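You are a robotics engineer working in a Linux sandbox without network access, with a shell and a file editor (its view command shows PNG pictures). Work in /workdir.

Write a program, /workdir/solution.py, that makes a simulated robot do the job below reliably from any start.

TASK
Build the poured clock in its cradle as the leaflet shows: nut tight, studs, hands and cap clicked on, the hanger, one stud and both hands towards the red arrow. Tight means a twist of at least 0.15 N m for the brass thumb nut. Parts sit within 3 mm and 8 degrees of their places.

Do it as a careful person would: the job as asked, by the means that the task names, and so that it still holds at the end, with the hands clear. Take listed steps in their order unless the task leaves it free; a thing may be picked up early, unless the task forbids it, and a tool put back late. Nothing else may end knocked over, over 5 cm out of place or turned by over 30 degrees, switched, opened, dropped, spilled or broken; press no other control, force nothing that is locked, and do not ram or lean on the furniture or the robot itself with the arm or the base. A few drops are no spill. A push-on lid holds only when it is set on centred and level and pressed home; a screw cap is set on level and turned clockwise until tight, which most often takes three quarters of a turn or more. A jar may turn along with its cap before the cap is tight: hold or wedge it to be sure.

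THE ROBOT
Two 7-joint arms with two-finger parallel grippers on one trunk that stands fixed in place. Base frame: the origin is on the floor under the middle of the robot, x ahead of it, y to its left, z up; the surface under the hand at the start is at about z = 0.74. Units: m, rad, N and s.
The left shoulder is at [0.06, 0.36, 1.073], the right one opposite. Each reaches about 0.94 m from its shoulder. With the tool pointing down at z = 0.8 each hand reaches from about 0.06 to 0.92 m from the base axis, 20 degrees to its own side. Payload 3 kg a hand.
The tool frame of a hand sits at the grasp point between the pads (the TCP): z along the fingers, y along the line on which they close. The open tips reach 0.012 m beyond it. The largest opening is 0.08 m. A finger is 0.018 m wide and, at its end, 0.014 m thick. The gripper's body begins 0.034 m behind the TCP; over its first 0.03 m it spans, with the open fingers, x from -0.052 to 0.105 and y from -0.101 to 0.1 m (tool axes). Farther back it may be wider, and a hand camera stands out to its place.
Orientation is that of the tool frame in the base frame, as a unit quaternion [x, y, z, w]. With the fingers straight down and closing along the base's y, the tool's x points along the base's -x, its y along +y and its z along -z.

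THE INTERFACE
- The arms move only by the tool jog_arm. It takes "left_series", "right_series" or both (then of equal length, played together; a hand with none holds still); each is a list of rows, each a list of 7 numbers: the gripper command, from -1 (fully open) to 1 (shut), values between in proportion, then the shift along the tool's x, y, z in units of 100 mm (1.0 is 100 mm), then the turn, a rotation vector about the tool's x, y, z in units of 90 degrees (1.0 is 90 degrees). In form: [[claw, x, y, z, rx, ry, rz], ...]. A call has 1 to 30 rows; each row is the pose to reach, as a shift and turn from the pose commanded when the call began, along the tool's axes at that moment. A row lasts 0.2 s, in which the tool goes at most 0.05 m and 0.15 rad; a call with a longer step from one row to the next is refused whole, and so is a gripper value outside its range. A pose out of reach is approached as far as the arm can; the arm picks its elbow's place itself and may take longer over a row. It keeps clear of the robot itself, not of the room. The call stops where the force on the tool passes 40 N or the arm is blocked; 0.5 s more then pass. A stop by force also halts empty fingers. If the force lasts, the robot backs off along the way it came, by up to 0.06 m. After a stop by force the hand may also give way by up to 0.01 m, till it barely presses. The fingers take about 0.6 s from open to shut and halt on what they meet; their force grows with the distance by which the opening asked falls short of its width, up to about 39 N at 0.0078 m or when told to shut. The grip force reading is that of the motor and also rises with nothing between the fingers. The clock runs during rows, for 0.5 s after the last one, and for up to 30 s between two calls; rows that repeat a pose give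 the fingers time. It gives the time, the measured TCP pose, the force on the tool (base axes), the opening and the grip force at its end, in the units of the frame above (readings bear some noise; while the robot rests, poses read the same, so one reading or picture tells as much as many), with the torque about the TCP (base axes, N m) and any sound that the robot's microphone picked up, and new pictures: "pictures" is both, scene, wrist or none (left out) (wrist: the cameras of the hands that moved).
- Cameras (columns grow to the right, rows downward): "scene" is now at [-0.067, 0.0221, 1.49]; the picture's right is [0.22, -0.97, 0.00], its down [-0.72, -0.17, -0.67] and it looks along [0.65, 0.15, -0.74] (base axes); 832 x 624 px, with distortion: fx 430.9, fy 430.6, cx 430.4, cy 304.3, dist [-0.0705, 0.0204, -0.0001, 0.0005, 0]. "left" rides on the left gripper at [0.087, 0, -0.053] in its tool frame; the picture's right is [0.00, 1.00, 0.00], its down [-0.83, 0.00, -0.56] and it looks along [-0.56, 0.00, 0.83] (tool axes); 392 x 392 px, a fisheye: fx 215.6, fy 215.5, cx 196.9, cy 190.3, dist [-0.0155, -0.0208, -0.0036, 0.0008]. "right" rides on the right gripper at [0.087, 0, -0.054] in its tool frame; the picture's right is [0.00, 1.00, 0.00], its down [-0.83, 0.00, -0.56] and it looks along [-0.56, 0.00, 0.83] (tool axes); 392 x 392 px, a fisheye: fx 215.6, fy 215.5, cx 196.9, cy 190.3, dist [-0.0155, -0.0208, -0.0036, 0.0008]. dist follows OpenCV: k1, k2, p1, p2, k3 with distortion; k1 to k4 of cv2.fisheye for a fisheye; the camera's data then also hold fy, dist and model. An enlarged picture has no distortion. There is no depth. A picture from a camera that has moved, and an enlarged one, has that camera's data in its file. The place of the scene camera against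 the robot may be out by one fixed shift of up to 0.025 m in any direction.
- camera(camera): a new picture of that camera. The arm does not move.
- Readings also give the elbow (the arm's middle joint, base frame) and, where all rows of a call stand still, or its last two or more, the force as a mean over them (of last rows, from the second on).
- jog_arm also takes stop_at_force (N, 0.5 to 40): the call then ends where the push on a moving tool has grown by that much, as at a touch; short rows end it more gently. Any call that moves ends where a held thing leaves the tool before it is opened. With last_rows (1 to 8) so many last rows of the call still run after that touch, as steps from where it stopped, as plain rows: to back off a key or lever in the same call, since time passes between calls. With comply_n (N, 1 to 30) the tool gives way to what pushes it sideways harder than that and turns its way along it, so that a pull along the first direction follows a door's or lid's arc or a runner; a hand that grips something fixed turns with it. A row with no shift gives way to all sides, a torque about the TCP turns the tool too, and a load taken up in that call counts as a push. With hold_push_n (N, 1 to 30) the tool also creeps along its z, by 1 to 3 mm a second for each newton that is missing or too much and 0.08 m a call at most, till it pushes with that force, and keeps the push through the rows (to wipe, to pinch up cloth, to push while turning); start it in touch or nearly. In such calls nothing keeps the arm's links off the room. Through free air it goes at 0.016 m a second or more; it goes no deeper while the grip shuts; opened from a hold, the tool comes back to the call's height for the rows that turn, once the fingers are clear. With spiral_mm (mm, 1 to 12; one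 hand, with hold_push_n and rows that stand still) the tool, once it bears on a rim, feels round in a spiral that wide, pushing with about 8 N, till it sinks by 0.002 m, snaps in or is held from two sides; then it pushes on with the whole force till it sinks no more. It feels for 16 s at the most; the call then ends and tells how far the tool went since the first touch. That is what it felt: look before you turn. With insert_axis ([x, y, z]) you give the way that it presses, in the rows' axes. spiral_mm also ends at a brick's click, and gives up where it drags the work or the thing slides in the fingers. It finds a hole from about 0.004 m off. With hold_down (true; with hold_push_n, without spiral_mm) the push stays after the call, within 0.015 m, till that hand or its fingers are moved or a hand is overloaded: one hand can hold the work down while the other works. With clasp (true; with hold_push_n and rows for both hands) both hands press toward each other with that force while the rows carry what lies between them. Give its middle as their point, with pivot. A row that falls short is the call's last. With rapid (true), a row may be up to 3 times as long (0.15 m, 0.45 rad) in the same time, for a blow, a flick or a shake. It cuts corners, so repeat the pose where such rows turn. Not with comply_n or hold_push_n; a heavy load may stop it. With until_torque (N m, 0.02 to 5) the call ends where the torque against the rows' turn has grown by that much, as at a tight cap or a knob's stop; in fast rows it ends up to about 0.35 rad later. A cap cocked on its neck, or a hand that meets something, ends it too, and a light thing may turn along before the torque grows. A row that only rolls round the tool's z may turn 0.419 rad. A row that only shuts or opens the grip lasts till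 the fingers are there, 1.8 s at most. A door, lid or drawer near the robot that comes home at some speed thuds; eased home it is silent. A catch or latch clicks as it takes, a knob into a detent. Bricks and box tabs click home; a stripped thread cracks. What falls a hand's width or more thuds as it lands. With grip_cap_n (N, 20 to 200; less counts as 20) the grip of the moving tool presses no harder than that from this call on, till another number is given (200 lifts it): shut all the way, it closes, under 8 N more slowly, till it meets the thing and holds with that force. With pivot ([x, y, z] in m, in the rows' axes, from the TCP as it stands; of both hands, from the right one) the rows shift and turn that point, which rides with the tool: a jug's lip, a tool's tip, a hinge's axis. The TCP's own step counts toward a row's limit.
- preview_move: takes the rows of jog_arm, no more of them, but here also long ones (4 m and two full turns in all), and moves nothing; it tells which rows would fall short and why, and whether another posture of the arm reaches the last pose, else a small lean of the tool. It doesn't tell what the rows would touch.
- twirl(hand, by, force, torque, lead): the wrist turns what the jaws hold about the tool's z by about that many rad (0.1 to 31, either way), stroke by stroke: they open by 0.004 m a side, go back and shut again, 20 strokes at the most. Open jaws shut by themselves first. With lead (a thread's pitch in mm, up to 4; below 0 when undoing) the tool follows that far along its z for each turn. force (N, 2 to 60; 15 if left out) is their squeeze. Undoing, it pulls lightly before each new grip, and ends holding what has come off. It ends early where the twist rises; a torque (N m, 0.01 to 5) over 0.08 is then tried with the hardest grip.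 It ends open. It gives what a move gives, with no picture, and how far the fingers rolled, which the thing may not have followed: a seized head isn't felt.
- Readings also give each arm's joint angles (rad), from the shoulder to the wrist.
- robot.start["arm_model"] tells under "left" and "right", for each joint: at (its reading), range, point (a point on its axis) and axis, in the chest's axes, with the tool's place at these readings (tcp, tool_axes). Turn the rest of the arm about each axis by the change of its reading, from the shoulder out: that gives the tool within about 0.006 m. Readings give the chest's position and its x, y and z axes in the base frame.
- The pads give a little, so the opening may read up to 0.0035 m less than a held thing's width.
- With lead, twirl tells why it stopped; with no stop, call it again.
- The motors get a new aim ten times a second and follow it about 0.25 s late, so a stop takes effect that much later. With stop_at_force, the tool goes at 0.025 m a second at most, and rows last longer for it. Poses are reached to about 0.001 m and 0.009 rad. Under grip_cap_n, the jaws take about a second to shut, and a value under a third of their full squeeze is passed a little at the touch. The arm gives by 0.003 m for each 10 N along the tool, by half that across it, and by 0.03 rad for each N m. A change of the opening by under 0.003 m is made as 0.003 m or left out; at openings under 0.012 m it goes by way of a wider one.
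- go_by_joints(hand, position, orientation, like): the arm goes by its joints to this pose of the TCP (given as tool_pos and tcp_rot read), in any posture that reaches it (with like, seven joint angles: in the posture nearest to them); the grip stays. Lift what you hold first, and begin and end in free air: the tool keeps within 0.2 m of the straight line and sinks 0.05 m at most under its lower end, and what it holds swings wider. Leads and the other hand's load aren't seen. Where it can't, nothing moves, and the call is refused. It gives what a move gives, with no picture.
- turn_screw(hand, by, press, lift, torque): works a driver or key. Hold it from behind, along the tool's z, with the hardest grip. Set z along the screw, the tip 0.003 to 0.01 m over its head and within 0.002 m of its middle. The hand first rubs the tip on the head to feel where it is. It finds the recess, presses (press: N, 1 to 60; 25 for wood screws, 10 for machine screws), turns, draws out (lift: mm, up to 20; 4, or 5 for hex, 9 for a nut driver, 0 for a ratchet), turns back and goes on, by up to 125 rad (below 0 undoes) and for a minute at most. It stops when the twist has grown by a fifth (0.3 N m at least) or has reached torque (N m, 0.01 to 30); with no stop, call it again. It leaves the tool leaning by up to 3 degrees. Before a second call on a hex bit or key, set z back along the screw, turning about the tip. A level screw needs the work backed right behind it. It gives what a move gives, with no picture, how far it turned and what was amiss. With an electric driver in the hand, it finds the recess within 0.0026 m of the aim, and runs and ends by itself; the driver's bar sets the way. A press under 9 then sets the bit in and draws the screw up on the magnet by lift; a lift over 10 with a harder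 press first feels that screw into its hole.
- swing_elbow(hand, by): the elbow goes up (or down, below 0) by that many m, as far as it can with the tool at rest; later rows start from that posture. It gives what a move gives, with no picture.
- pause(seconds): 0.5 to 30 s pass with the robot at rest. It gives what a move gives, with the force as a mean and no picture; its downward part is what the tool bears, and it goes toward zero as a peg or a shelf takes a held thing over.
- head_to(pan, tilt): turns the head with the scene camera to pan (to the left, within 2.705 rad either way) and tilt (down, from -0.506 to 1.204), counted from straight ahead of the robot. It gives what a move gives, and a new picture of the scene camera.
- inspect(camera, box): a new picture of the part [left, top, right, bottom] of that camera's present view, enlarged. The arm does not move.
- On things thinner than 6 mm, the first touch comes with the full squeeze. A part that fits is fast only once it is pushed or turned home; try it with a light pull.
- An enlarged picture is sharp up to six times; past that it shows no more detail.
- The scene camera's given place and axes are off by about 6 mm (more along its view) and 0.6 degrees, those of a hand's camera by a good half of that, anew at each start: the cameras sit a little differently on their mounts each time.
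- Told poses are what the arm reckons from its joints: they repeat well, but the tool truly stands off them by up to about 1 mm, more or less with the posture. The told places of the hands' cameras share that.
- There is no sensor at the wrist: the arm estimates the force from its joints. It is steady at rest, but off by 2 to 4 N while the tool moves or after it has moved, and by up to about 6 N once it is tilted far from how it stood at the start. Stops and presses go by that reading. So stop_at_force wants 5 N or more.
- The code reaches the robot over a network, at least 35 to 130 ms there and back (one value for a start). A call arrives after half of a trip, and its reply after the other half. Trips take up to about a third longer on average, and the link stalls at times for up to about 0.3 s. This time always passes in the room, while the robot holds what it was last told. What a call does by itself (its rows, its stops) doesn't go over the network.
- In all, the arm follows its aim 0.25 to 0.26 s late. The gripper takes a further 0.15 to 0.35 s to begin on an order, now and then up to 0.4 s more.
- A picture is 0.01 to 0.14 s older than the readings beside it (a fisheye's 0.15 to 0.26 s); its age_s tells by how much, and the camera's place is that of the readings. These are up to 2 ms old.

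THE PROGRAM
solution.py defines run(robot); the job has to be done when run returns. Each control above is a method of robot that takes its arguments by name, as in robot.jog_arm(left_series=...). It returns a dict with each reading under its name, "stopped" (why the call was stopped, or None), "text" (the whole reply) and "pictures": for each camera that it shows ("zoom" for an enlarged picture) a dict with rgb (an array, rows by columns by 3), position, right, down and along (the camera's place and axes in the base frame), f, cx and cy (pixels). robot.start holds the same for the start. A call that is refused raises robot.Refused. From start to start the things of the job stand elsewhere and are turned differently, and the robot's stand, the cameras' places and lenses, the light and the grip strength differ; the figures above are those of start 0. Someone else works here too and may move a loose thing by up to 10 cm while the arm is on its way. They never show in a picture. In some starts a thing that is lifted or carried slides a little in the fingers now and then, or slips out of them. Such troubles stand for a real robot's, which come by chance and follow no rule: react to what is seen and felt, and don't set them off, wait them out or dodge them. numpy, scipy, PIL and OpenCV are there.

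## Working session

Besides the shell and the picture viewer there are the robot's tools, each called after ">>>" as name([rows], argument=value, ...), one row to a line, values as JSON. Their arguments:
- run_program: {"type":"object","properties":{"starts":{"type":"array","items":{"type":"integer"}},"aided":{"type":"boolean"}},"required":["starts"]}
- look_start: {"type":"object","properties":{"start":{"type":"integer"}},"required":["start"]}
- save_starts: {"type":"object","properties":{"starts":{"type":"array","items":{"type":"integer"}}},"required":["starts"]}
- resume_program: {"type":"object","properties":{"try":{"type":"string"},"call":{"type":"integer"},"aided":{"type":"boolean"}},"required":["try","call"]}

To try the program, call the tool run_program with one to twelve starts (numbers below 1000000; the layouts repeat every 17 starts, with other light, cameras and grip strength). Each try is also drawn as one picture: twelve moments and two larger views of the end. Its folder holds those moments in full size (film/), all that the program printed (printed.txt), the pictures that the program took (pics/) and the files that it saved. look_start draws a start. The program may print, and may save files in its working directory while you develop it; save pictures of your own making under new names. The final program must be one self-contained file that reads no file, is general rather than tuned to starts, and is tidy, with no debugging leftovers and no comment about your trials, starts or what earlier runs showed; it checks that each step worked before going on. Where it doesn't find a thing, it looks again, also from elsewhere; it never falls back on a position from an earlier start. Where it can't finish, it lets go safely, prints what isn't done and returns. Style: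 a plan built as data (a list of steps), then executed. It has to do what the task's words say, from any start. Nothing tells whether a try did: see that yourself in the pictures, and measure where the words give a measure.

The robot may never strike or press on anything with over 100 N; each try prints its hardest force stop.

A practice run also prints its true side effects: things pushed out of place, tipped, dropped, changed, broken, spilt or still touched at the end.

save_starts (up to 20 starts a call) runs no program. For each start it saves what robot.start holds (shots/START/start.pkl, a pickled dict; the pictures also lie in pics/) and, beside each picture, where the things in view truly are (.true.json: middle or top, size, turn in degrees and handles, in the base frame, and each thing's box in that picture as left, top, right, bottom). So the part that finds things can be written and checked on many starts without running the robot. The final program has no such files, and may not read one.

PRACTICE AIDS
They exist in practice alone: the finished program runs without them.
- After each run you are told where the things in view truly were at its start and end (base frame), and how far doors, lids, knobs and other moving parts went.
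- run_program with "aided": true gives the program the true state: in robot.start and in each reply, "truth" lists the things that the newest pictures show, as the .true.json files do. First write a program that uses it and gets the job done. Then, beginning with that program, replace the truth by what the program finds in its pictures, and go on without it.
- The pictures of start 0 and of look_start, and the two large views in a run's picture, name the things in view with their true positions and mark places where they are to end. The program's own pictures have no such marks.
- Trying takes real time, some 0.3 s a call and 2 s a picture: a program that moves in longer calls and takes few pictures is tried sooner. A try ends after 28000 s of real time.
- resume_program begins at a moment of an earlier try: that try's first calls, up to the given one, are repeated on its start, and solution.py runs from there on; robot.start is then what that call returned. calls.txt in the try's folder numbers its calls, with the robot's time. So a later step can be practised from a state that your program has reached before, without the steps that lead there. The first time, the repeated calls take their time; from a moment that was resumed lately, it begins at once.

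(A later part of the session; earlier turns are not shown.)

```bash
cd /workdir; cat src/a_base.py src/b_vision.py
```

```text
"""Builds the poured clock in its cradle, in the order of the leaflet.

The head camera finds the things roughly, the hand cameras measure them, and a small planner picks
the arm and the grasp for each part. Lengths are in m; the sizes of the parts are written in mm.
"""
from collections import namedtuple
from contextlib import suppress
from itertools import accumulate, chain, islice, product

import cv2
import numpy as np
from scipy.linalg import block_diag
from scipy.optimize import least_squares
from scipy.spatial.transform import Rotation

MM = 0.001
DEG = np.pi / 180
UP = np.array([0.0, 0.0, 1.0])
DOWN = np.diag([-1.0, 1.0, -1.0])  # a tool that points down, its camera towards the robot
TABLE = 0.74  # about; each thing's height is measured
norm = np.linalg.norm


class Trouble(Exception):
    """A step did not go as it should and has to be tried again."""


TROUBLES = (Trouble, ValueError, cv2.error)  # the other two come of fitting to a picture that shows nothing of use


# ---------------------------------------------------------------- geometry

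def turn(x=0.0, y=0.0, z=0.0):
    """The matrix of a rotation vector."""
    return cv2.Rodrigues(np.array([x, y, z], float))[0]


def rotvec(rot):
    return Rotation.from_matrix(rot).as_rotvec()


def level(angle):
    """The level unit vector at this angle."""
    return np.array([np.cos(angle), np.sin(angle), 0.0])


def bearing(vector):
    return np.arctan2(vector[1], vector[0])


def wrap(angle, period=2 * np.pi):
    return (angle + period / 2) % period - period / 2


def off_ray(eye, through, point):
    """How far a point lies off the ray from the eye through another one."""
    return norm(np.cross(through - eye, point - eye)) / norm(through - eye)


def main_axis(points):
    """The level direction in which points spread the most, towards their thinner end."""
    spread = (points - points.mean(0)) * [1, 1, 0]
    axis = np.linalg.svd(spread, full_matrices=False)[2][0]
    return axis if np.sum((spread @ axis) ** 3) > 0 else -axis


def attitude(heading, lean=0.0):
    """A tool whose camera looks along the heading and whose fingers lean that way."""
    return turn(z=heading) @ turn(y=-lean) @ DOWN


class Pose:
    """A place and an orientation. Calling it maps points from its frame to the outer one."""

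    def __init__(self, at=(0, 0, 0), rot=np.eye(3)):
        self.at, self.rot = np.array(at, float), np.array(rot, float)

    def __call__(self, points):
        return np.asarray(points) @ self.rot.T + self.at

    def __matmul__(self, other):
        return Pose(self(other.at), self.rot @ other.rot)

    def __add__(self, shift):
        return Pose(self.at + shift, self.rot)

    @property
    def inverse(self):
        return Pose(-self.at @ self.rot, self.rot.T)

    @property
    def yaw(self):
        return bearing(self.rot[:, 0])

    @property
    def tilt(self):
        return np.arccos(np.clip(self.rot[2, 2], -1, 1))


def flat(at, yaw=0.0):
    return Pose(at, turn(z=yaw))


def drum(radius, *heights, at=(0, 0), count=40):
    """Rings round an upright axis, from sizes in mm."""
    return MM * np.array([radius * level(angle) + [*at, height] for height in heights
                          for angle in np.arange(count) * 2 * np.pi / count])


def block(xs, ys, zs):
    """All points of a grid, from sizes in mm."""
    return MM * np.array(list(product(xs, ys, zs)), float)


def padded(points, margin):
    """The points with a margin (mm) round each."""
    return (points[:, None] + block(*[[-0.8 * margin, 0.8 * margin]] * 3)).reshape(-1, 3)


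# ---------------------------------------------------------------- measuring in pictures

CUES = {  # each is high on one kind of surface
    "brass": lambda r, g, b: np.maximum(1 - b / np.maximum(r, g), -0.1),
    "shiny brass": lambda r, g, b: np.maximum(CUES["brass"](r, g, b), (b - 195) / 80),  # it may mirror a lamp
    "yellow": lambda r, g, b: np.maximum(np.minimum(r, g) - b, 0) / 200,
    "red": lambda r, g, b: 1 - g / r,
    "white": lambda r, g, b: np.log(np.minimum(r, b)),
    "dark": lambda r, g, b: -0.5 * np.log(r + g + b),
    "blue": lambda r, g, b: np.minimum((b - r) / (b + r), 0.3),
    "hole": lambda r, g, b: -0.2 * np.log(np.maximum(b - 0.7 * r, 0) + 8),
}
Outline = namedtuple("Outline", "points normals cues")
Estimate = namedtuple("Estimate", "pose cov support")  # support: the share of the outline seen on edges


class View:
    """An enlarged picture and its camera."""

    def __init__(self, picture):
        self.camera = Pose(picture["position"], np.array([picture["right"], picture["down"], picture["along"]]).T)
        self.focal, self.middle = picture["f"], np.array([picture["cx"], picture["cy"]])
        self.rgb = cv2.GaussianBlur(picture["rgb"].astype(np.float32), (0, 0), 0.8) + 2
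        self.maps = {}

    def project(self, points):
        local = (points - self.camera.at) @ self.camera.rot
        return self.middle + self.focal * local[..., :2] / np.maximum(local[..., 2:], MM)

    def sample(self, points):
        """The colours at a grid of points, NaN where they are out of sight."""
        pixels = self.project(points).astype(np.float32)
        return cv2.remap(self.rgb, pixels, None, cv2.INTER_LINEAR, borderValue=(np.nan,) * 3)

    def pixel_size(self, point):
        return self.camera.inverse(point)[2] / self.focal

    def slopes(self, outline, pose):
        """How far each point of an outline moves outward (pixels) with the shifts and turns of the pose."""
        moves = (self.project(outline.points + 1e-5 * np.eye(3)[:, None]) - self.project(outline.points)) / 1e-5
        shifts = (moves * outline.normals).sum(2).T
        return np.hstack([shifts, np.cross(outline.points - pose.at, shifts)])

    def rim(self, solid):
        """The corners of a convex solid that make its silhouette, in order and closed."""
        order = cv2.convexHull(self.project(solid).astype(np.float32), returnPoints=False)[:, 0]
        return solid[np.r_[order, order[0]]]

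    def blank(self, solids):
        """Rules out what these convex solids hide."""
        for solid in solids:
            cv2.fillConvexPoly(self.rgb, self.project(self.rim(solid)).round().astype(np.int32), (np.nan,) * 3)
        self.maps = {}

    def outline(self, shape, pose, spacing=4):
        """Points along the edges of a shape: convex solids (or bare edges) with their cues, front ones last."""
        rims = [self.rim(pose(solid)) if len(solid) > 2 else pose(solid) for _, solid in shape]
        corners = [self.project(rim) for rim in rims]
        sides = [np.diff(ring, axis=0) for ring in corners]
        outward = [side[:, ::-1] * [1, -1] / (norm(side, axis=1, keepdims=True) + 1e-9) for side in sides]
        found = []
        for index, (cue, _) in enumerate(shape):
            way = np.r_[0, np.cumsum(norm(sides[index], axis=1))]
            marks = np.arange(spacing / 2, min(way[-1], 4000) if cue else 0, spacing)
            points = np.array([np.interp(marks, way, column) for column in rims[index].T]).T
            seen = np.ones(len(marks), bool)
            for other, (other_cue, solid) in enumerate(shape):
                if len(solid) > 2 and (other > index or other < index and other_cue == cue):
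                    beyond = self.project(points) @ outward[other].T - (corners[other][1:] * outward[other]).sum(1)
                    seen &= beyond.max(1) > 1.5
            normals = outward[index][np.searchsorted(way, marks[seen]) - 1]
            found.append((points[seen], normals, np.full(len(normals), cue or "")))
        return Outline(*(np.concatenate(column) for column in zip(*found)))

    def is_dazzled(self, shape, pose):
        """Tells whether a mirrored lamp whites out what is round a thing."""
        outline = self.outline(shape, pose)
        pixels = np.float32([self.project(outline.points) + outline.normals * 2 * MM / self.pixel_size(pose.at)])
        shades = cv2.remap(self.rgb.min(2), pixels, None, cv2.INTER_NEAREST, borderValue=np.nan)
        return (shades > 215).sum() > 0.5 * np.isfinite(shades).sum()

    def contrast(self, outline, pixels, gap):
        """The cue inside less the cue outside, at a row of pixels for each point. NaN where hidden."""
        values = np.zeros(pixels.shape[:2])
        for cue in set(outline.cues):
            if cue not in self.maps:
                self.maps[cue] = CUES[cue](*cv2.split(self.rgb))
            own = outline.cues == cue
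            for sign in (1, -1):
                spots = (pixels[own] - sign * gap * outline.normals[own, None]).astype(np.float32)
                values[own] += sign * cv2.remap(self.maps[cue], spots, None, cv2.INTER_LINEAR, borderValue=np.nan)
        return np.where(outline.cues[:, None] == "white", abs(values), values)  # shaded white may be the darker side

    def edges(self, outline, reach):
        """For each point of an outline, how far out the best edge lies (pixels) and how clear it is."""
        offsets = np.arange(-reach - 1, reach + 2)
        pixels = self.project(outline.points)[:, None] + offsets[:, None] * outline.normals[:, None]
        profile = self.contrast(outline, pixels, 1.5)
        visible = np.isfinite(profile[:, reach - 1:reach + 4]).all(1)
        profile = np.nan_to_num(profile)
        best = (profile * (1 - 0.6 * (offsets / (reach + 1)) ** 2))[:, 1:-1].argmax(1) + 1
        before, peak, after = (profile[np.arange(len(best)), best + step] for step in (-1, 0, 1))
        fraction = np.clip(0.5 * (after - before) / np.maximum(2 * peak - before - after, 1e-6), -1, 1)
        return offsets[best] + fraction, np.clip((peak - 0.02) / 0.06, 0, 1) * visible, visible


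def guess(pose, shifts, turns):
    """An estimate that may be off by about these shifts (mm) and turns (degrees) along x, y and z."""
    return Estimate(pose, np.diag(np.r_[np.ones(3) * shifts * MM, np.ones(3) * turns * DEG] ** 2), 0.0)


def widened(estimate, shifts):
    return estimate._replace(cov=estimate.cov + guess(None, shifts, 0).cov)


def nudged(pose, change):
    return Pose(pose.at + change[:3], turn(*change[3:]) @ pose.rot)


def search(view, shape, estimate):
    """Tries a grid of likely poses. Returns the one with the most contrast and the grid's step in pixels."""
    pose, root = estimate.pose, np.linalg.cholesky(estimate.cov)
    outline = view.outline(shape, pose, 6)
    if len(outline.points) < 6:
        raise Trouble("a thing is out of sight")
    _, sigmas, axes = np.linalg.svd(view.slopes(outline, pose) @ root, full_matrices=False)
    sigmas *= np.sqrt(2 / len(outline.points))
    step = 2
    while np.prod(2 * np.round(2.8 * sigmas / step) + 1) > 5000:
        step *= 1.1
    counts = np.round(2.8 * sigmas / step)
    grid = np.array(list(product(*(np.arange(-count, count + 1) for count in counts)))) * step / (sigmas + 1e-9)
    changes = grid @ axes @ root.T
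    points = outline.points[:, None] + changes[:, :3] + np.cross(changes[:, 3:], outline.points[:, None] - pose.at)
    scores = np.clip(np.nan_to_num(view.contrast(outline, view.project(points), step)), -0.3, 0.3).sum(0)
    return nudged(pose, changes[(scores * (1 - 0.012 * (grid ** 2).sum(1))).argmax()]), step


def observe(view, shape, estimate, blur=1.5):
    """Improves an estimate by pulling the outline of the shape onto the edges in a view.

    Blur makes a thing look larger or smaller all round, by about this many pixels. That swell is fitted too.
    """
    prior = estimate.cov + guess(None, 0.3, 0.05).cov
    pose, step = search(view, shape, estimate._replace(cov=prior))
    stiffness, swell = block_diag(np.linalg.inv(prior), blur ** -2), 0.0
    for reach in np.geomspace(max(2.5 * step, 1.5 * MM / view.pixel_size(pose.at)), 4, 7).round().astype(int):
        outline = view.outline(shape, pose)
        offsets, clear, visible = view.edges(outline, reach)
        slopes = np.c_[view.slopes(outline, pose), np.ones(len(offsets))]
        weights = clear / (1 + ((offsets - swell) / (0.4 * reach)) ** 2) ** 2 * 25 / (visible.sum() + 25)
        cov = np.linalg.inv(stiffness + slopes.T @ (weights[:, None] * slopes))
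        back = np.r_[estimate.pose.at - pose.at, rotvec(estimate.pose.rot @ pose.rot.T), 0]
        *change, swell = cov @ (slopes.T @ (weights * offsets) + stiffness @ back)
        pose = nudged(pose, change)
    return Estimate(pose, cov[:6, :6], (clear / (1 + ((offsets - swell) / 1.5) ** 4)).sum() / (visible.sum() + 5))


def likeliest(views, shape, guesses):
    """Follows each guess through all views and returns the estimate that explains them best."""
    results = []
    for first in guesses:
        steps = list(accumulate(views, lambda estimate, view: observe(view, shape, estimate), initial=first))[1:]
        moved = steps[-1].pose.at - first.pose.at
        support = np.mean([step.support for step in steps])
        results.append((support - 0.005 * moved[2] ** 2 / first.cov[2, 2], steps[-1]._replace(support=support)))
    return max(results, key=lambda result: result[0])[1]
```

```bash
cd /workdir; cat src/c_parts.py src/d_arm.py
```

```text
# ---------------------------------------------------------------- the parts

# A part's frame has its origin in the middle of the underside (for a stud: of its head), z along the shaft
# and x towards the hanger, the arrow or the tip. The cradle's origin is on the table, under the nest.

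def pointer(cue, length):
    """The shape of a clock hand."""
    sections = [*np.linspace((4, 4.7), (length - 8, 3.5), 12), (length, 0)]
    return [(cue, np.vstack([block([x], [-half, half], [0.8, 3]) for x, half in sections])), (cue, drum(8.2, 0, 4))]


def facing_sides():
    """The edges of both finger pads, fully open, as their own camera sees them (tool frame)."""
    edges = MM * np.array([[(9.3, 41.5, 9.35), (9.3, 46.5, 9.35)], [(9.7, 48.75, 8.3), (9.7, 48.9, -4.2)],
                           [(8.5, 48, -5.7), (-6.5, 47.85, -5.7)], [(-7.6, 46, -5.63), (-7.6, 42, -5.63)]])
    return [("dark", (edge * [1, side, 1])[::side]) for edge in edges for side in (1, -1)]


def placed(shape, pose):
    return [(cue, pose(solid)) for cue, solid in shape]


def points_of(shape):
    return np.vstack([solid for _, solid in shape])


PADS = facing_sides()
CASE = np.vstack([block([-27.7, 27.7], [-26.5, 26.5], [1, 14.6]), block([-26.5, 26.5], [-27.7, 27.7], [1, 14.6]),
                  block([-26.5, 26.5], [-26.5, 26.5], [0, 15.7])])
HANGER = block([28, 46], [-8, 8], [0, 2])
SHAFT = [("brass", drum(4.6, 16, 30)), (None, drum(2.5, 31, 38)), ("brass", drum(1.5, 38, 47))]
BASE = [("brass", block([-101.2, 131.2], [-101.2, 101.2], [0, 18])),
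        ("red", np.vstack([block([99.5], [-12.5, 12.5], [18]), block([128], [0], [18])]))]
POSTS = [("dark", drum(6.7, 21, 45.6, at=corner)) for corner in product((-50, 50), repeat=2)]
NEST = [block([-33, 33], [-33, 33], [30])] + [block([17 * x, 33 * x], [17 * y, 33 * y], [37])
                                              for x, y in product((-1, 1), repeat=2)]
STUD = [("shiny brass", np.vstack([drum(2.45, 0, -4), drum(1.5, -5.4)])),
        ("shiny brass", np.vstack([drum(6.42, 0, 8), drum(5.7, 8.7)]))]
NUT = [("shiny brass", drum(11.2, 0, 9.1)), ("dark", drum(4.3, 9.1))]
CAP = [("red", np.vstack([drum(6.46, 0.1, 8.1), drum(5.8, 8.75)]))]
PERCH = [block([-5.5, 5.5], [-5.5, 5.5], [0]), block([0, 62], [-2, 2], [0.8])]  # the stand under each clock hand
HOLE_CIRCLE = 71.3


def tipped(tilt, ways=(0,), yaws=(0,)):
    """Turns by a tilt towards each of the ways, of a thing with each of the yaws (all in degrees)."""
    return [Pose(rot=turn(z=way * DEG) @ turn(y=tilt * DEG) @ turn(z=yaw * DEG)) for way, yaw in product(ways, yaws)]


def aslant(*tilts):
    """How a round part may lean on something."""
    return [(tipped(tilt, range(0, 360, 45)), (10, 10, 0.1)) for tilt in tilts]


def tumbled(length):
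    """How a dropped clock hand may lie: propped up or on edge, and with its ends mistaken from afar."""
    lies = [Pose(rot=turn(y=pitch * DEG) @ turn(x=roll * DEG))
            for pitch, roll in ((0, 0), (-20, 0), (20, 0), (38, 0), (0, 35), (0, -35), (6, 65), (6, -65), (6, 90))]
    return [([end @ lie for end in (Pose(), flat(((length - 16) * MM, 0, 0), np.pi)) for lie in lies], (10, 6, 6))]


# The ways in which a thing may rest: turns about its middle, and by how many degrees it may differ from them.
UPRIGHT = [(tipped(0), (0.5, 0.5, 0.1))]
LYING, ON_PIN_AND_RIM = ([(tipped(tilt, range(0, 360, 30)), (0.5, 0.5, 10))] for tilt in (90, 48))
LEANING = [(tipped(26, range(0, 360, 60)), (6, 6, 0.1))]
SQUARE = [(tipped(0, range(0, 90, 15)), 6)]
PROPPED = [(tipped(26, range(0, 360, 45), range(0, 90, 30)), 9)]
POINTING = [(tipped(0), (2, 2, 5)), (tipped(20), 5)]


class Part:
    """A kind of thing. The fingers take it by a body of this width and height, keeping off its lowest part.

    It stands a foot above the ground, and can be taken alike from so many sides (0: it is round).
    It is looked for in its odd rests only if none of the usual ones fits well.
    """

    def __init__(self, shape, rests, width, height, foot=0.0, sides=0, keep_off=-np.inf, middle=None, odd_rests=()):
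        self.shape, self.rests, self.odd_rests, self.sides = shape, rests, odd_rests, sides
        self.rolls = any(pose.tilt > 80 * DEG for poses, _ in rests for pose in poses)
        self.width, self.height, self.foot, self.keep_off = MM * np.array([width, height, foot, keep_off])
        self.middle = MM * np.array(middle or (0, 0, height / 2))
        self.size = norm(points_of(shape), axis=1).max()


PARTS = {
    "cradle": Part(BASE + POSTS, [(tipped(0), (0.1, 0.1, 3))], 200, 18, sides=1, middle=(109, 0, 18)),
    "movement": Part([("dark", CASE)] + SHAFT, SQUARE, 56, 16, sides=4, keep_off=3.5, odd_rests=PROPPED),
    "face": Part([("blue", drum(85, 0, 6, count=90))], [(tipped(0), (1.5, 1.5, 0.1))], 170, 6),
    "nut": Part(NUT, UPRIGHT + LEANING, 22.5, 9, keep_off=2, odd_rests=LYING + aslant(55)),
    "stud": Part(STUD, UPRIGHT + LYING + ON_PIN_AND_RIM, 13, 8.7, foot=5.4, odd_rests=aslant(22, 120, 150)),
    "yellow hand": Part(pointer("yellow", 44), POINTING, 16, 4, foot=8, sides=2, keep_off=-1, odd_rests=tumbled(44)),
    "white hand": Part(pointer("white", 62.3), POINTING, 16, 4, foot=8, sides=2, keep_off=-1, odd_rests=tumbled(62)),
    "cap": Part(CAP, UPRIGHT + LYING, 13, 8.75, odd_rests=aslant(28, 58)),
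}


def identify(kind, views, rough, doubt):
    """The pose of a thing whose middle is within about this doubt (mm) of where the rough pose has it."""
    part = PARTS[kind]
    middle = Pose(rough(part.middle), rough.rot) if kind != "cradle" else rough @ Pose(part.middle)

    def fitted(rests):
        return likeliest(views, part.shape, [guess(middle @ pose @ Pose(-part.middle), (doubt, doubt, 4), turns)
                                             for poses, turns in rests for pose in poses])

    found = fitted(part.rests)
    if found.support < 0.75 and part.odd_rests:
        found = max(found, fitted(part.odd_rests), key=lambda estimate: estimate.support)
    if kind == "movement":
        quarters = [found.pose @ flat((0, 0, 0), yaw) for yaw in np.arange(4) * 90 * DEG]
        return found._replace(pose=max(quarters, key=lambda pose: hanger_clarity(views, pose)))
    alike_both_ways = kind == "cap" or kind == "stud" and found.pose.tilt < 30 * DEG  # by the outline
    if alike_both_ways and top_roughness(views, found.pose) > 0.05:
        flipped = found.pose @ Pose(2 * part.middle, turn(x=np.pi))
        return likeliest(views, part.shape, [guess(flipped, 1.5, 0.5)])
    return found


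def hanger_clarity(views, pose):
    """How clearly edges show where the hanger of a movement in this pose would have them."""
    clarity = []
    for view in views:
        outline = view.outline([("dark", HANGER), (None, CASE * [1.08, 1.08, 1])], pose, 3)
        pixels = view.project(outline.points)[:, None] + np.arange(-3, 4)[:, None] * outline.normals[:, None]
        clarity.extend(np.minimum(np.ptp(np.nan_to_num(view.contrast(outline, pixels, 1)), axis=1), 0.1))
    return np.sum(clarity) / (len(clarity) + 20)


def top_roughness(views, pose):
    """How uneven the top of a stud or cap looks, if it shows. It is plain unless it is the pin's or the hole's side."""
    views = [view for view in views if (eye := pose.inverse(view.camera.at))[2] > 0.4 * norm(eye)]
    points = np.vstack([drum(radius, 9, count=24) for radius in (1, 2, 3, 4)])
    plane = np.c_[points[:, :2], np.ones(len(points))]
    shades = [np.nan_to_num(np.log(view.sample(pose(points)[None])[0].sum(1))) for view in views]
    return min(((shade - plane @ np.linalg.lstsq(plane, shade, rcond=None)[0]).std() for shade in shades), default=0)


def hole_bearing(views, face):
    """The bearing of one of the four stud holes of the face."""
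    rings = np.array([face(drum(HOLE_CIRCLE + offset, 6, count=720)) for offset in (-0.8, 0, 0.8)])
    quarters = [CUES["hole"](*cv2.split(view.sample(rings))).mean(0).reshape(4, -1) for view in views]
    profile = np.nanmean(np.concatenate(quarters), axis=0)
    return face.yaw + np.argmax(sum(np.roll(profile, step) for step in range(-3, 4))) * 0.5 * DEG


# ---------------------------------------------------------------- the arms

TIP = 12.3 * MM  # how far the fingers reach beyond the TCP
WIDEST = 0.08
FULL_STRETCH = 0.715  # from the shoulder to the wrist
BODY = np.vstack([  # points on a hand
    block([-16, 0, 16], range(-85, 86, 17), [-34]), block(range(-32, 33, 16), range(-102, 103, 17), [-39]),
    block([-32, 32], [-102, 102], [-65, -90]), block([-54], range(-45, 46, 15), [-46, -90]),
    block([50, 67, 84, 101], range(-36, 37, 18), [-50]), block([101], [-36, 0, 36], [-90]),
    drum(75, -140, -200, -260, count=10)])


def finger_points(width, opening):
    """Points all over the fingers on their way between two openings (tool frame)."""
    return np.vstack([block(np.linspace(-9, 9, 5), side * np.linspace(width / 2 / MM, opening / 2 / MM + thick, 6), [z])
                      for side in (-1, 1) for z, thick in ((TIP / MM, 14), (3, 15), (-6, 17), (-20, 25))])


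def finger_solids(opening):
    """What the fingers hide from their camera (tool frame)."""
    return [block([-x, x], side * (opening / 2 / MM + np.array(ys)), zs) for side in (-1, 1)
            for x, ys, zs in ((10.5, [0.5, 13], [-7, 10.5]), (13, [3, 28], [-45, -4]))]


class Chain:
    """The joints of one arm, to tell which poses it reaches."""

    def __init__(self, model, chest):
        self.rest = np.array(model["at"])
        self.low, self.high = np.array(model["range"]).T
        self.axes = np.array(model["axis"]) @ chest.rot.T
        self.points = chest(model["point"])
        self.tool = chest @ Pose(model["tcp"], np.array(model["tool_axes"]).T)

    def forward(self, joints):
        """The tool's pose at these joint angles, and the Jacobian there."""
        moved, points, axes = Pose(), [], []
        for point, axis, angle in zip(self.points, self.axes, joints - self.rest):
            points.append(moved(point))
            axes.append(moved.rot @ axis)
            rot = turn(*axis * angle)
            moved = moved @ Pose(point - rot @ point, rot)
        tool = moved @ self.tool
        return tool, np.hstack([np.cross(axes, tool.at - points), axes]).T

    def solve(self, pose, joints, rounds):
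        """Joint angles for a pose, starting from the given ones, and by how much they miss it."""
        for _ in range(rounds):
            tool, jacobian = self.forward(joints)
            error = np.r_[pose.at - tool.at, rotvec(pose.rot @ tool.rot.T)]
            inverse = jacobian.T @ np.linalg.inv(jacobian @ jacobian.T + 1e-4 * np.eye(6))
            ease = np.maximum(0, self.low + 0.3 - joints) - np.maximum(0, joints - self.high + 0.3)
            step = inverse @ error + 0.3 * (ease - inverse @ jacobian @ ease)
            joints = np.clip(joints + step * min(1, 0.4 / (abs(step).max() + 1e-9)), self.low, self.high)
        return joints, norm(error[:3]) + 0.1 * norm(error[3:])


class Arm:
    """One arm with its gripper. It keeps track of the commanded pose, from which rows are counted."""

    def __init__(self, rig, side):
        self.rig, self.side = rig, side
        start = rig.robot.start
        self.chain = Chain(start["arm_model"][side], Pose(start["chest position"], np.array(start["chest axes"]).T))
        self.shoulder = self.chain.points[0]
        rest = self.chain.tool
        self.middle_twist = (bearing(-rest.rot[:, 0]) - bearing(rest.at - self.shoulder) + self.chain.axes[6, 2]
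                             * ((self.chain.low[6] + self.chain.high[6]) / 2 - self.chain.rest[6]))
        outward = np.sign(self.shoulder[1])
        self.parking = Pose([0.34, outward * 0.5, TABLE + 0.27], attitude(outward * 15 * DEG))
        self.home = self.posture(self.parking)[0]
        for _ in range(8):  # the elbow is to lean outward a little, which keeps it out of the head's view
            self.home = self.chain.solve(self.parking, np.r_[-0.28, self.home[1:]], 10)[0]
        self.optics = start["pictures"][side]
        self.lens = self.pose.inverse @ View(self.optics).camera
        self.opening, self.load, self.hold = self.reading("grip_width"), None, None
        self.take_measured()

    def reading(self, name):
        return self.rig.readings[f"{self.side}_{name}"]

    @property
    def pose(self):
        return Pose(self.reading("tool_pos"), Rotation.from_quat(self.reading("tcp_rot")).as_matrix())

    @property
    def force(self):
        return np.array(self.reading("ft_force"))

    @property
    def is_parked(self):
        return norm(self.aim.at - self.parking.at) < 0.02

    def grips(self, kind):
        """Tells whether the fingers stand as they do with such a part between them."""
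        part = PARTS[kind]
        return abs(self.reading("grip_width") + MM - (part.height if kind == "face" else part.width)) < 2.5 * MM

    def take_measured(self):
        self.aim, self.doubt, self.samples = self.pose, np.inf, 0

    def polar(self, pose):
        """A pose as distance, azimuth, height, twist and swing about this shoulder."""
        offset = pose.at - self.shoulder
        rot = turn(z=-bearing(offset)) @ pose.rot @ DOWN
        swing = np.cross(UP, rot[:, 2])
        swing *= np.arctan2(norm(swing), rot[2, 2]) / max(norm(swing), 1e-9)
        twist = self.middle_twist + wrap(bearing(turn(*-swing) @ rot[:, 0]) - self.middle_twist)
        return np.array([norm(offset[:2]), bearing(offset), offset[2], twist, *swing[:2]])

    def arc(self, start, end, count, pull_in=0.0):
        """Poses from one to the other that stay within the range of the wrist."""
        first, last = self.polar(start), self.polar(end)
        poses = []
        for share in np.linspace(0, 1, count + 1)[1:]:
            distance, azimuth, height, twist, *swing = first + (last - first) * share
            place = self.shoulder + (distance - pull_in * np.sin(np.pi * share)) * level(azimuth) + height * UP
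            poses.append(Pose(place, turn(z=azimuth) @ turn(*swing) @ attitude(twist)))
        return poses

    def stretch(self, pose):
        x, y, z = pose.inverse(self.shoulder)
        return np.hypot(np.hypot(x, y) - 0.088, z + 0.207)

    def strain(self, pose):
        """How awkward a pose is for this arm: near 0 when easy, infinite when out of reach."""
        stretch, twist = self.stretch(pose), abs(self.polar(pose)[3] - self.middle_twist)
        if stretch > FULL_STRETCH or twist > 158 * DEG:
            return np.inf
        return (max(0, stretch - 0.68) / 0.025) ** 2 + (max(0, twist - 110 * DEG) / (45 * DEG)) ** 2

    def posture(self, pose):
        """The joint angles with which the arm gets to a pose from its first one, and by how much they miss it."""
        joints = self.chain.rest
        for between in self.arc(self.chain.tool, pose, 5):
            joints, _ = self.chain.solve(between, joints, 3)
        return self.chain.solve(pose, joints, 12)

    def reaches(self, pose):
        if np.isinf(self.strain(pose)):
            return False
        joints, miss = self.posture(pose)
        return miss < 2 * MM and min((joints - self.chain.low).min(), (self.chain.high - joints).min()) > 0.12

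    def follow(self, poses, openings=None, touching=False, **options):
        """Goes through the poses, a row for each, and returns the last reply."""
        rows = list(zip(poses, openings or [self.opening] * len(poses)))
        travelled = norm(poses[-1].at - self.aim.at)
        while rows:
            count = 15 if len(rows) > 15 and norm(np.ptp([self.polar(pose)[3] for pose, _ in rows[:30]])) > 2.5 else 30
            batch, rows = rows[:count], rows[count:]
            series = []
            for pose, opening in batch:
                step = self.aim.inverse @ pose
                series.append([float(np.clip(1 - 2 * opening / WIDEST, -1, 1)), *(10 * step.at).tolist(),
                               *(rotvec(step.rot) / (90 * DEG)).tolist()])
            reply = self.rig.call("jog_arm", **{f"{self.side}_series": series}, **options)
            self.aim, self.opening = batch[-1]
            if reply["stopped"]:
                self.take_measured()
                if self.load and "left the tool" in reply["stopped"]:
                    kind, self.load = self.load, None
                    raise Trouble(f"the {kind} has slipped out of the fingers")
                if not touching:
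                    raise Trouble(f"the {self.side} arm was stopped: {reply['stopped']}")
                return reply
        if not touching:
            self.settle(travelled)
        return reply

    def settle(self, travelled):
        """In free air the measured pose scatters about the commanded one, so it corrects the account."""
        measured = self.pose
        miss, twist = measured.at - self.aim.at, rotvec(measured.rot @ self.aim.rot.T)
        if np.isfinite(self.doubt) and (norm(miss) > 6 * MM or norm(twist) > 2 * DEG):
            self.take_measured()
            raise Trouble(f"the {self.side} arm fell short")
        self.samples = min(self.samples + 1, 6)
        self.doubt = min(self.doubt, 1.0) + (0.003 * travelled) ** 2
        gain = self.doubt / (self.doubt + (0.45 * MM) ** 2)
        self.doubt *= 1 - gain
        self.aim = Pose(self.aim.at + gain * miss, turn(*twist / self.samples) @ self.aim.rot)

    def line(self, start, end, step):
        swing = rotvec(end.rot @ start.rot.T)
        count = int(max(norm(end.at - start.at) / step, norm(swing) / min(0.12, 5 * step))) + 1
        return [Pose(start.at + (end.at - start.at) * share, turn(*swing * share) @ start.rot)
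                for share in np.linspace(0, 1, count + 1)[1:]]

    def move(self, pose, opening=None, step=0.03, rest=1, **options):
        """Goes straight to a pose and stays there for some rows."""
        self.opening = self.opening if opening is None else opening
        return self.follow(self.line(self.aim, pose, step) + [pose] * rest, **options)

    def grip(self, opening, **options):
        self.move(self.aim, opening, rest=0, **options)

    def clear(self, pose, terrain):
        """Tells whether the hand and its load stay well above everything in this pose."""
        return terrain.clearance(pose(np.vstack([BODY, finger_points(0, WIDEST), *self.carried()])), 20) > 12 * MM

    def drawn_in(self, pose):
        """The pose, or one nearer to the shoulder if it is too far."""
        while self.stretch(pose) > FULL_STRETCH:
            pose += -2 * MM * level(bearing(pose.at - self.shoulder))
        return pose

    def travel(self, pose, terrain, opening=None):
        """Goes up, over and down to a pose, as low as the things on the way allow."""
        for pull_in, height in product((0, 0.08), TABLE + np.array([0.07, 0.1, 0.13, 0.17, 0.22, 0.28])):
            start, end = (self.drawn_in(stop + max(0, height - stop.at[2]) * UP) for stop in (self.aim, pose))
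            distance, azimuth, rise, twist, *swing = abs(self.polar(end) - self.polar(start))
            count = max((np.hypot(distance + np.pi * pull_in, rise) + 0.9 * azimuth) / 0.04,
                        (azimuth + twist + norm(swing)) / 0.13)
            way = self.arc(start, end, int(count) + 1, pull_in)
            if all(self.clear(between, terrain) for between in [start] + way):
                break
        if opening is not None and abs(opening - self.opening) > MM:
            self.move(start, rest=0)
            self.opening = opening
        self.follow(self.line(self.aim, start, 0.03) + way + self.line(end, pose, 0.03) + [pose] * 3)

    def park(self, terrain, opening=None):
        """Goes out of the way. The elbow stays where steep leans have taken it, so it is set back there."""
        self.travel(self.parking, terrain, opening)
        if abs(self.reading("joint angles") - self.home).max() > 0.35:
            with suppress(Trouble):
                self.rig.call("go_by_joints", hand=self.side, position=self.parking.at.tolist(),
                              orientation=Rotation.from_matrix(self.parking.rot).as_quat().tolist(),
                              like=self.home.tolist())
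            self.take_measured()

    def lower(self, pose, slow=8 * MM, force=5):
        """Goes down to a pose, feeling its way at the end, and returns how far above it the tool stopped."""
        if self.aim.at[2] > pose.at[2] + slow + MM:
            self.move(pose + slow * UP, step=0.01, rest=0)
        self.move(pose, step=1.5 * MM, touching=True, stop_at_force=force)
        return self.pose.at[2] - pose.at[2]

    def rise(self, height, way=UP):
        self.move(Pose([*self.aim.at[:2], self.pose.at[2]], self.aim.rot) + height * way, step=8 * MM, rest=0)

    def look(self, points, margin):
        """An enlarged view of these points and the margin (mm) round them, with the fingers ruled out."""
        view = self.rig.zoom(self.side, self.optics, (self.pose @ self.lens).inverse(padded(points, margin)))
        view.camera = self.pose @ self.lens
        view.blank([self.pose(solid) for solid in finger_solids(self.reading("grip_width"))])
        return view

    def carried(self):
        return [self.hold(solid) for _, solid in PARTS[self.load].shape] if self.load else []

    def calibrate(self):
        """Finds how the camera really sits on the open gripper, from the finger pads in its picture."""
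        view = self.rig.zoom(self.side, self.optics, self.lens.inverse(padded(points_of(PADS), 10)))
        view.camera = self.lens
        pads = observe(view, PADS, guess(Pose(), 4, (0.35, 0.01, 0.35)), blur=0.01)
        if pads.support > 0.6:
            self.lens = pads.pose.inverse @ self.lens


class Rig:
    """The robot with its newest readings."""

    def __init__(self, robot):
        self.robot, self.readings, self.snapped = robot, robot.start, False
        self.arms = [Arm(self, "left"), Arm(self, "right")]

    def call(self, control, **arguments):
        """Uses a control of the robot, and notes the readings and whether a part was heard to snap in."""
        try:
            reply = getattr(self.robot, control)(**arguments)
        except self.robot.Refused as refusal:
            raise Trouble(f"{control} was refused: {refusal}") from refusal
        if "left_tool_pos" in reply:
            self.readings = reply
        self.snapped |= "snap" in str(reply.get("heard"))
        return reply

    def zoom(self, camera, optics, points):
        """An enlarged view that takes in these points, given in the camera's own frame."""
        matrix = np.array([[optics["f"], 0, optics["cx"]], [0, optics["fy"], optics["cy"]], [0, 0, 1]])
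        project = cv2.fisheye.projectPoints if optics["model"] == "fisheye" else cv2.projectPoints
        ahead = np.maximum(points, [-np.inf, -np.inf, 0.02])[None]
        pixels = project(ahead, np.zeros(3), np.zeros(3), matrix, np.array(optics["dist"]))[0].reshape(-1, 2)
        size = np.array(optics["rgb"].shape[1::-1])
        half = size * np.clip((np.ptp(pixels, axis=0) / size).max(), 1 / 6, 0.9) / 2
        middle = np.clip((pixels.min(0) + pixels.max(0)) / 2, half, size - half)
        box = np.rint([*middle - half, *middle + half]).astype(int).tolist()
        return View(self.call("inspect", camera=camera, box=box)["pictures"]["zoom"])
```

```bash
cd /workdir; cat src/e_survey.py src/f_plan.py
```

```text
# ---------------------------------------------------------------- the bench from afar

BOARD = TABLE + 9 * MM
BENCH = np.dstack([*np.mgrid[310:1050, -660:700] * MM, np.full((740, 1360), BOARD)])  # a map with cells of 1 mm


def cells(points):
    """The rows and columns of the map for these points."""
    index = np.clip(np.rint((points[..., :2] - BENCH[0, 0, :2]) / MM), 0, np.array(BENCH.shape[:2]) - 1).astype(int)
    return index[..., 0], index[..., 1]


def opened(mask, size):
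    return cv2.morphologyEx(mask.astype(np.uint8), cv2.MORPH_OPEN, np.ones((size, size), np.uint8)) > 0


def closed(mask, size):
    return ~opened(~mask, size)


def grown(values, size):
    return cv2.dilate(values * np.float32(1), np.ones((size, size), np.uint8)).astype(values.dtype)


def hull(places):
    """The mask of the convex hull of these cells, given as rows and columns."""
    outline = cv2.convexHull(np.int32(places[:, ::-1]))
    return cv2.fillConvexPoly(np.zeros(BENCH.shape[:2], np.uint8), outline, 1) > 0


def hulls(mask, least):
    """The convex hulls of those patches of a mask that cover at least this many cells."""
    contours, _ = cv2.findContours(mask.astype(np.uint8), cv2.RETR_EXTERNAL, cv2.CHAIN_APPROX_SIMPLE)
    filled = np.zeros(mask.shape, np.uint8)
    for contour in contours:
        if cv2.contourArea(contour) >= least:
            cv2.fillConvexPoly(filled, cv2.convexHull(contour), 1)
    return filled > 0


def spots(mask, radius):
    """The middles of the patches of a mask that are about this large or larger, the fullest first."""
    smooth = cv2.blur(cv2.blur(mask.astype(np.float32), (radius * 3 // 2 | 1,) * 2), (radius * 3 // 2 | 1,) * 2)
    tops = (smooth > 0.55) & (smooth >= grown(smooth, 3 * radius | 1) - 0.02)
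    middles = np.rint(cv2.connectedComponentsWithStats(tops.astype(np.uint8))[3][1:]).astype(int)
    return [BENCH[row, column] for column, row in sorted(middles, key=lambda middle: -smooth[middle[1], middle[0]])]


def share(mask, points):
    return mask[cells(points)].mean()


class Terrain:
    """The height of whatever stands on each cell of the bench."""

    def __init__(self, heights, solids=()):
        self.heights, self.widened = heights.astype(np.float32), {}
        for solid in solids:
            self.heights = np.maximum(self.heights, hull(np.transpose(cells(solid))) * np.float32(solid[:, 2].max()))

    def clearance(self, points, margin):
        """How far the points stay above everything that is within the margin (mm) of them."""
        if margin not in self.widened:
            self.widened[margin] = grown(self.heights, 2 * margin + 1)
        return (points[..., 2] - self.widened[margin][cells(points)]).min(-1)


class Survey:
    """Where things lie, roughly, from views that one camera took from one place."""

    def __init__(self, views):
        self.eye = views[0].camera.at
        rgb = np.fmax.reduce([view.sample(BENCH) for view in views])
        warmth = rgb[..., 0] / rgb[..., 2]
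        tint = np.nanpercentile(warmth[::4, ::4], 25)
        grey = abs(warmth / tint - 1) < 0.05
        glaring = rgb.min(2) > 232
        rgb /= np.median(rgb[grey][::16], axis=0)  # the table's own colour becomes 1
        white = glaring | (rgb.min(2) > 1.15) & (abs(warmth / tint - 1.17) < 0.12)
        leaflet = np.maximum.accumulate(hulls(closed(white, 7) & (BENCH[..., 0] > 0.7), 6000), axis=0)
        self.bench = hull(np.argwhere(hulls(opened(grey, 15), 20000))) & ~leaflet
        r, g, b = cv2.split(np.where(self.bench[..., None], rgb, 1))
        red, gold = g < 0.45 * r, closed((b < 0.5 * g) & (r > 0.85 * g), 5)
        yellow = gold & (g > 0.85) & (b < 0.36 * g)
        brown = opened((b < 0.55 * r) & ~gold & ~red, 7)
        base, black = hulls(brown, 12000), hulls(opened(np.maximum(r, b) < 0.42, 15), 1500)
        self.blue = hulls(closed(b > 1.2 * r, 5), 12000)
        boards = hulls(opened((b < 0.78 * r) & ~gold & ~red & ~base, 15), 6000)
        self.tops = np.where(hulls(closed(brown | self.blue, 9), 12000), 18, 9 * boards) * MM  # what bears a thing
        on_face = self.blue & ~grown(red, 5) & opened((b < 1.1 * r) | (b < 0.7 * g), 3)
        brass = closed(gold | on_face | (b < 0.65 * g) & (r > 0.85 * g) & (self.tops == 0), 7) & (self.blue | ~black)
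        self.ground = TABLE + np.maximum(9 * MM * self.standing(boards, -9 * MM), 1.6 * MM * leaflet.cumsum(0))
        self.ground[self.standing(brown & boards, 10 * MM)] = BOARD + 10 * MM
        self.things = {kind: [] for kind in PARTS}
        for spot in spots(self.blue, 75):
            self.add("face", spot, TABLE + 42 * MM)
        for spot in spots(black & ~self.blue, 28):
            self.add("movement", spot)
        for spot in spots(closed(red, 5), 5):
            if self.blue[cells(spot)] or not any(self.add_cradle(board, spot) for board in spots(base, 90)):
                self.add("cap", spot)
        for spot in spots(brass, 6):
            if share(yellow, drum(4, 0) + spot) < 0.5:
                large = share(brass, block(range(-12, 13), range(-12, 13), [0]) + spot) > 0.5
                self.add("nut" if large else "stud", spot)
        self.add_pointers("white hand", white | on_face & (b > 1.1))
        self.add_pointers("yellow hand", brass & grown(yellow, 7))
        if not self.things["yellow hand"]:
            self.add_pointers("yellow hand", brass & grown(yellow, 81))

    def lifted(self, spot, height):
        """Where a thing is that shows at this spot of the map, if it is at this height."""
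        return self.eye + (spot - self.eye) * (self.eye[2] - height) / (self.eye[2] - BOARD)

    def standing(self, mask, rise):
        """The footprint of slabs that show as this mask and reach this far up or down from the map."""
        return mask & mask[cells(self.eye + (BENCH - self.eye) / (1 - rise / (self.eye[2] - BOARD)))]

    def add(self, kind, spot, height=None, yaw=0.0, over=None):
        """Notes a thing whose middle shows at a spot. It is borne by what shows there, or at another spot.

        What shows just beyond the face may be on its rim or behind it, and is noted in both places.
        """
        part, heights = PARTS[kind], [height]
        if height is None:
            above, over = part.foot + part.middle[2], spot if over is None else over
            behind, under = cells(over), cells(self.lifted(over, BOARD + above))
            heights = [] if self.blue[behind] else [above + TABLE + self.tops[under]]
            heights += [above + TABLE + 52 * MM] if self.blue[behind] or self.blue[under] else []
        self.things[kind] += [flat(self.lifted(spot, height), yaw) @ Pose(-part.middle) for height in heights]

    def add_cradle(self, board, red):
        """Tells whether a red spot is the arrow on the cradle's board, and notes the cradle if so."""
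        offset = (self.lifted(red, TABLE + 18 * MM) - self.lifted(board, TABLE + 9 * MM))[:2]
        is_arrow = abs(norm(offset) - 94 * MM) < 14 * MM
        if is_arrow:
            self.add("cradle", red, TABLE + 18 * MM, bearing(offset))
        return is_arrow

    def add_pointers(self, kind, mask):
        """Notes the long, thin patches of a mask as clock hands. They are thickest at the hub."""
        _, labels, sizes, _ = cv2.connectedComponentsWithStats(closed(mask, 5).astype(np.uint8))
        outside = grown(np.pad(~self.bench, 1, constant_values=True), 5)[1:-1, 1:-1]
        for label in set(np.flatnonzero((sizes[:, 4] > 80) & (sizes[:, 4] < 1400))) - set(labels[outside]):
            points = BENCH[labels == label]
            axis = main_axis(points)
            along = (points - points.mean(0)) @ axis
            if 30 * MM < np.ptp(along) < 90 * MM and len(points) * MM ** 2 < 0.4 * np.ptp(along) ** 2:
                self.add(kind, points.mean(0) + (along.min() + 8 * MM) * axis, yaw=bearing(axis), over=points.mean(0))


class Head:
    """The head camera. Things that a hand has measured teach it where it really is."""

    DOUBT = np.r_[[16 * MM] * 3, [0.6 * DEG] * 3]
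    HALVES = [block([270, 1000], sides, [TABLE / MM]) for sides in ((-20, 690), (-640, 70))]

    def __init__(self, rig):
        self.rig, self.lessons = rig, {}
        self.optics = rig.call("head_to", pan=0.0, tilt=0.8)["pictures"]["scene"]
        self.told = self.camera = View(self.optics).camera

    def look(self, points):
        view = self.rig.zoom("scene", self.optics, self.camera.inverse(points))
        view.camera = self.camera
        return view

    def refresh(self):
        self.views = [self.look(half) for half in self.HALVES]
        self.survey = Survey(self.views)

    def learn(self, kind, seen, true):
        """Corrects the camera's place by a thing that was seen in one pose and measured in another."""
        middle, spread = PARTS[kind].middle, 4 * MM if kind == "movement" else 1.5 * MM
        ray = self.camera.inverse(seen(middle))
        self.lessons[kind] = ray / norm(ray) / spread, true(middle)

        def misses(change):
            camera = nudged(self.told, change * self.DOUBT)
            return np.concatenate([change, *(np.cross(ray, camera.inverse(at)) for ray, at in self.lessons.values())])

        self.camera = nudged(self.told, least_squares(misses, np.zeros(6), loss="soft_l1", f_scale=2).x * self.DOUBT)
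        for view in self.views:
            view.camera = self.camera
        self.survey = Survey(self.views)


# ---------------------------------------------------------------- choosing arm and grasp

GAP = 10 * MM  # by how much the fingers open wider than a part
TIP_LEANS = np.array([0, 10, -10, 20, -20]) * DEG
Route = namedtuple("Route", "cost arm hold pick place")  # hold: the part in the tool's frame; then two tool poses


def spun(pose, count=24):
    return [pose @ flat((0, 0, 0), yaw) for yaw in np.arange(count) * 2 * np.pi / count]


def alike(part, pose):
    """The poses in which a part is the same as in this one."""
    return [pose] if part.sides else spun(pose)


def tips_on(frame, lean, across=0.0):
    """A leaning tool whose fingertips touch the origin of a frame, this far across from their middle."""
    rot = frame.rot @ attitude(0, lean)
    return Pose(frame.at - rot @ [8 * MM * np.sign(lean), across, TIP], rot)


def holds(part, rot):
    """The places between the pads for a part that is turned like this, each with its cost."""
    line = np.linspace(-0.5, 0.5, 29)[:, None] * part.height * rot[:, 2]
    for middle in block(range(-8, 9, 2), [0], np.arange(4, 14, 0.7)):
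        x, _, z = (middle + line).T
        inside = np.min([9 * MM - abs(x), z + 6 * MM, TIP - z], axis=0)
        hold = Pose(middle - rot @ part.middle, rot)
        lowest = hold.inverse(block([-9, 9], [0], [TIP / MM]))[:, 2].min()
        if np.mean(inside > 0) * part.height > 2.5 * MM and lowest >= part.keep_off:
            yield 4 * (1 - np.clip(inside / (2 * MM), 0, 1).mean()) ** 2 + (middle[0] / (11 * MM)) ** 2, hold


def posture_cost(arm, tool):
    """Low for a tool that points down, within easy reach, with its camera towards the robot."""
    tilt, roll = np.arccos(np.clip(-tool.rot[2, 2], -1, 1)), abs(tool.rot[2, 1])
    if tilt > 73 * DEG or roll > 0.6:
        return np.inf
    twist = wrap(bearing(tool.rot[:, 1]) - 90 * DEG - bearing(tool.at - arm.shoulder))
    return arm.strain(tool) + (tilt / (32 * DEG)) ** 2 + (roll / 0.35) ** 2 + (twist / np.pi) ** 2


def crowding_costs(terrain, tools, fingers):
    """For each tool pose: 0 with plenty of room round the fingers, infinite if the hand would touch something."""
    tips, body = (np.array([tool(points) for tool in tools]) for points in (fingers, BODY))
    room = {margin: terrain.clearance(tips, margin) / MM for margin in (0, 2, 5, 9)}
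    costs = 4 * (room[2] < 0.5) + (room[5] < 0.5) + 0.3 * (room[9] < 0.5) + 0.3 * np.clip(2 - room[2], 0, 1.5)
    return np.where((room[0] < 0.5) | (terrain.clearance(body, 10) < 0), np.inf, costs)


def first_reached(arm, costs, tools):
    """The cheapest of these tool poses that the arm really reaches, with its cost."""
    for index in np.argsort(costs):
        if np.isfinite(costs[index]) and arm.reaches(tools[index]):
            return costs[index], tools[index]
    return np.inf, None


def best_pose(arms, terrain, tools, fingers):
    """The arm and the one of these tool poses that suit best. The pose is None if no arm gets to any."""
    crowding = crowding_costs(terrain, tools, fingers)
    choices = [(*first_reached(arm, crowding + [posture_cost(arm, tool) for tool in tools], tools), arm)
               for arm in arms]
    _, tool, arm = min(choices, key=lambda choice: choice[0])
    return arm, tool


def pinches(body):
    """Tool poses that pinch a small body anywhere from above, each with its cost and the width that it spans."""
    for frame in spun(Pose(body.mean(0)), 36):
        x, y, z = frame.inverse(body).T
        for offset in np.arange(x.min() + 2 * MM, x.max() - MM, 2 * MM):
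            core, near, wide = (abs(x - offset) < reach * MM for reach in (5, 9, 11))
            width, taper = np.ptp(y[near]), np.ptp(y[wide]) - np.ptp(y[core])
            bottom = max(z.min(), z[core].min() - 2 * MM)
            for lean, lift in product(TIP_LEANS, (0, 2 * MM, 5.5 * MM)):
                rise, rot = lift + 9 * MM * abs(np.sin(lean)), frame.rot @ attitude(0, lean)
                missed = rise / (z[core].max() - bottom)
                if missed < 0.55 and width < WIDEST - GAP:
                    tips = frame([offset, y[near].min() + width / 2, bottom + rise + 0.7 * MM])
                    cost = (offset / 0.02) ** 2 + (width / 0.04) ** 2 + taper / (2 * MM) + 4 * missed
                    yield cost, Pose(tips - TIP * rot[:, 2], rot), width


def plan_pinch(arms, terrain, body, jitter):
    """An arm, a tool pose and an opening to take a thing anyhow. The jitter varies the choice between tries."""
    options = []
    for cost, tool, width in pinches(body):
        opening = width + 0.8 * GAP
        cost += crowding_costs(terrain, [tool], finger_points(width, opening))[0] + jitter * np.random.random()
        options += [(cost + posture_cost(arm, tool), arm, tool, opening) for arm in arms if np.isfinite(cost)]
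    for _, arm, tool, opening in sorted(options, key=lambda option: option[0]):
        if arm.reaches(tool):
            return arm, tool, opening
    raise Trouble("there is no room for the fingers")


def plan_route(arms, terrain, part, starts, goals, leans):
    """The best way to take a part from one of the starts to one of the goals in one go, or None."""
    fingers, options = finger_points(part.width, part.width + GAP), []
    for arm, lean, side in product(arms, leans, spun(Pose(), part.sides or 1)):
        rot = attitude(0, lean).T @ side.rot
        grasp = Pose(TIP * UP, rot).inverse
        ends = [[(cost, pose) for pose in poses if np.isfinite(cost := posture_cost(arm, pose @ grasp))]
                for poses in (starts, goals)]
        if all(ends):
            least = sum(min(cost for cost, _ in end) for end in ends)
            options += [(least + cost, cost, arm, hold, ends) for cost, hold in holds(part, rot)]
    best = Route(np.inf, None, None, None, None)
    for least, hold_cost, arm, hold, ends in sorted(options, key=lambda option: option[0]):
        if least >= best.cost:
            break
        tools = [[pose @ hold.inverse for _, pose in end] for end in ends]
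        costs = [crowding_costs(terrain, poses, fingers) + [cost for cost, _ in end] for poses, end in zip(tools, ends)]
        if hold_cost + costs[0].min() + costs[1].min() < best.cost:
            (pick_cost, pick), (place_cost, place) = (first_reached(arm, *end) for end in zip(costs, tools))
            route = Route(hold_cost + pick_cost + place_cost, arm, hold, pick, place)
            best = min(best, route, key=lambda route: route.cost)
    return best if best.arm else None
```

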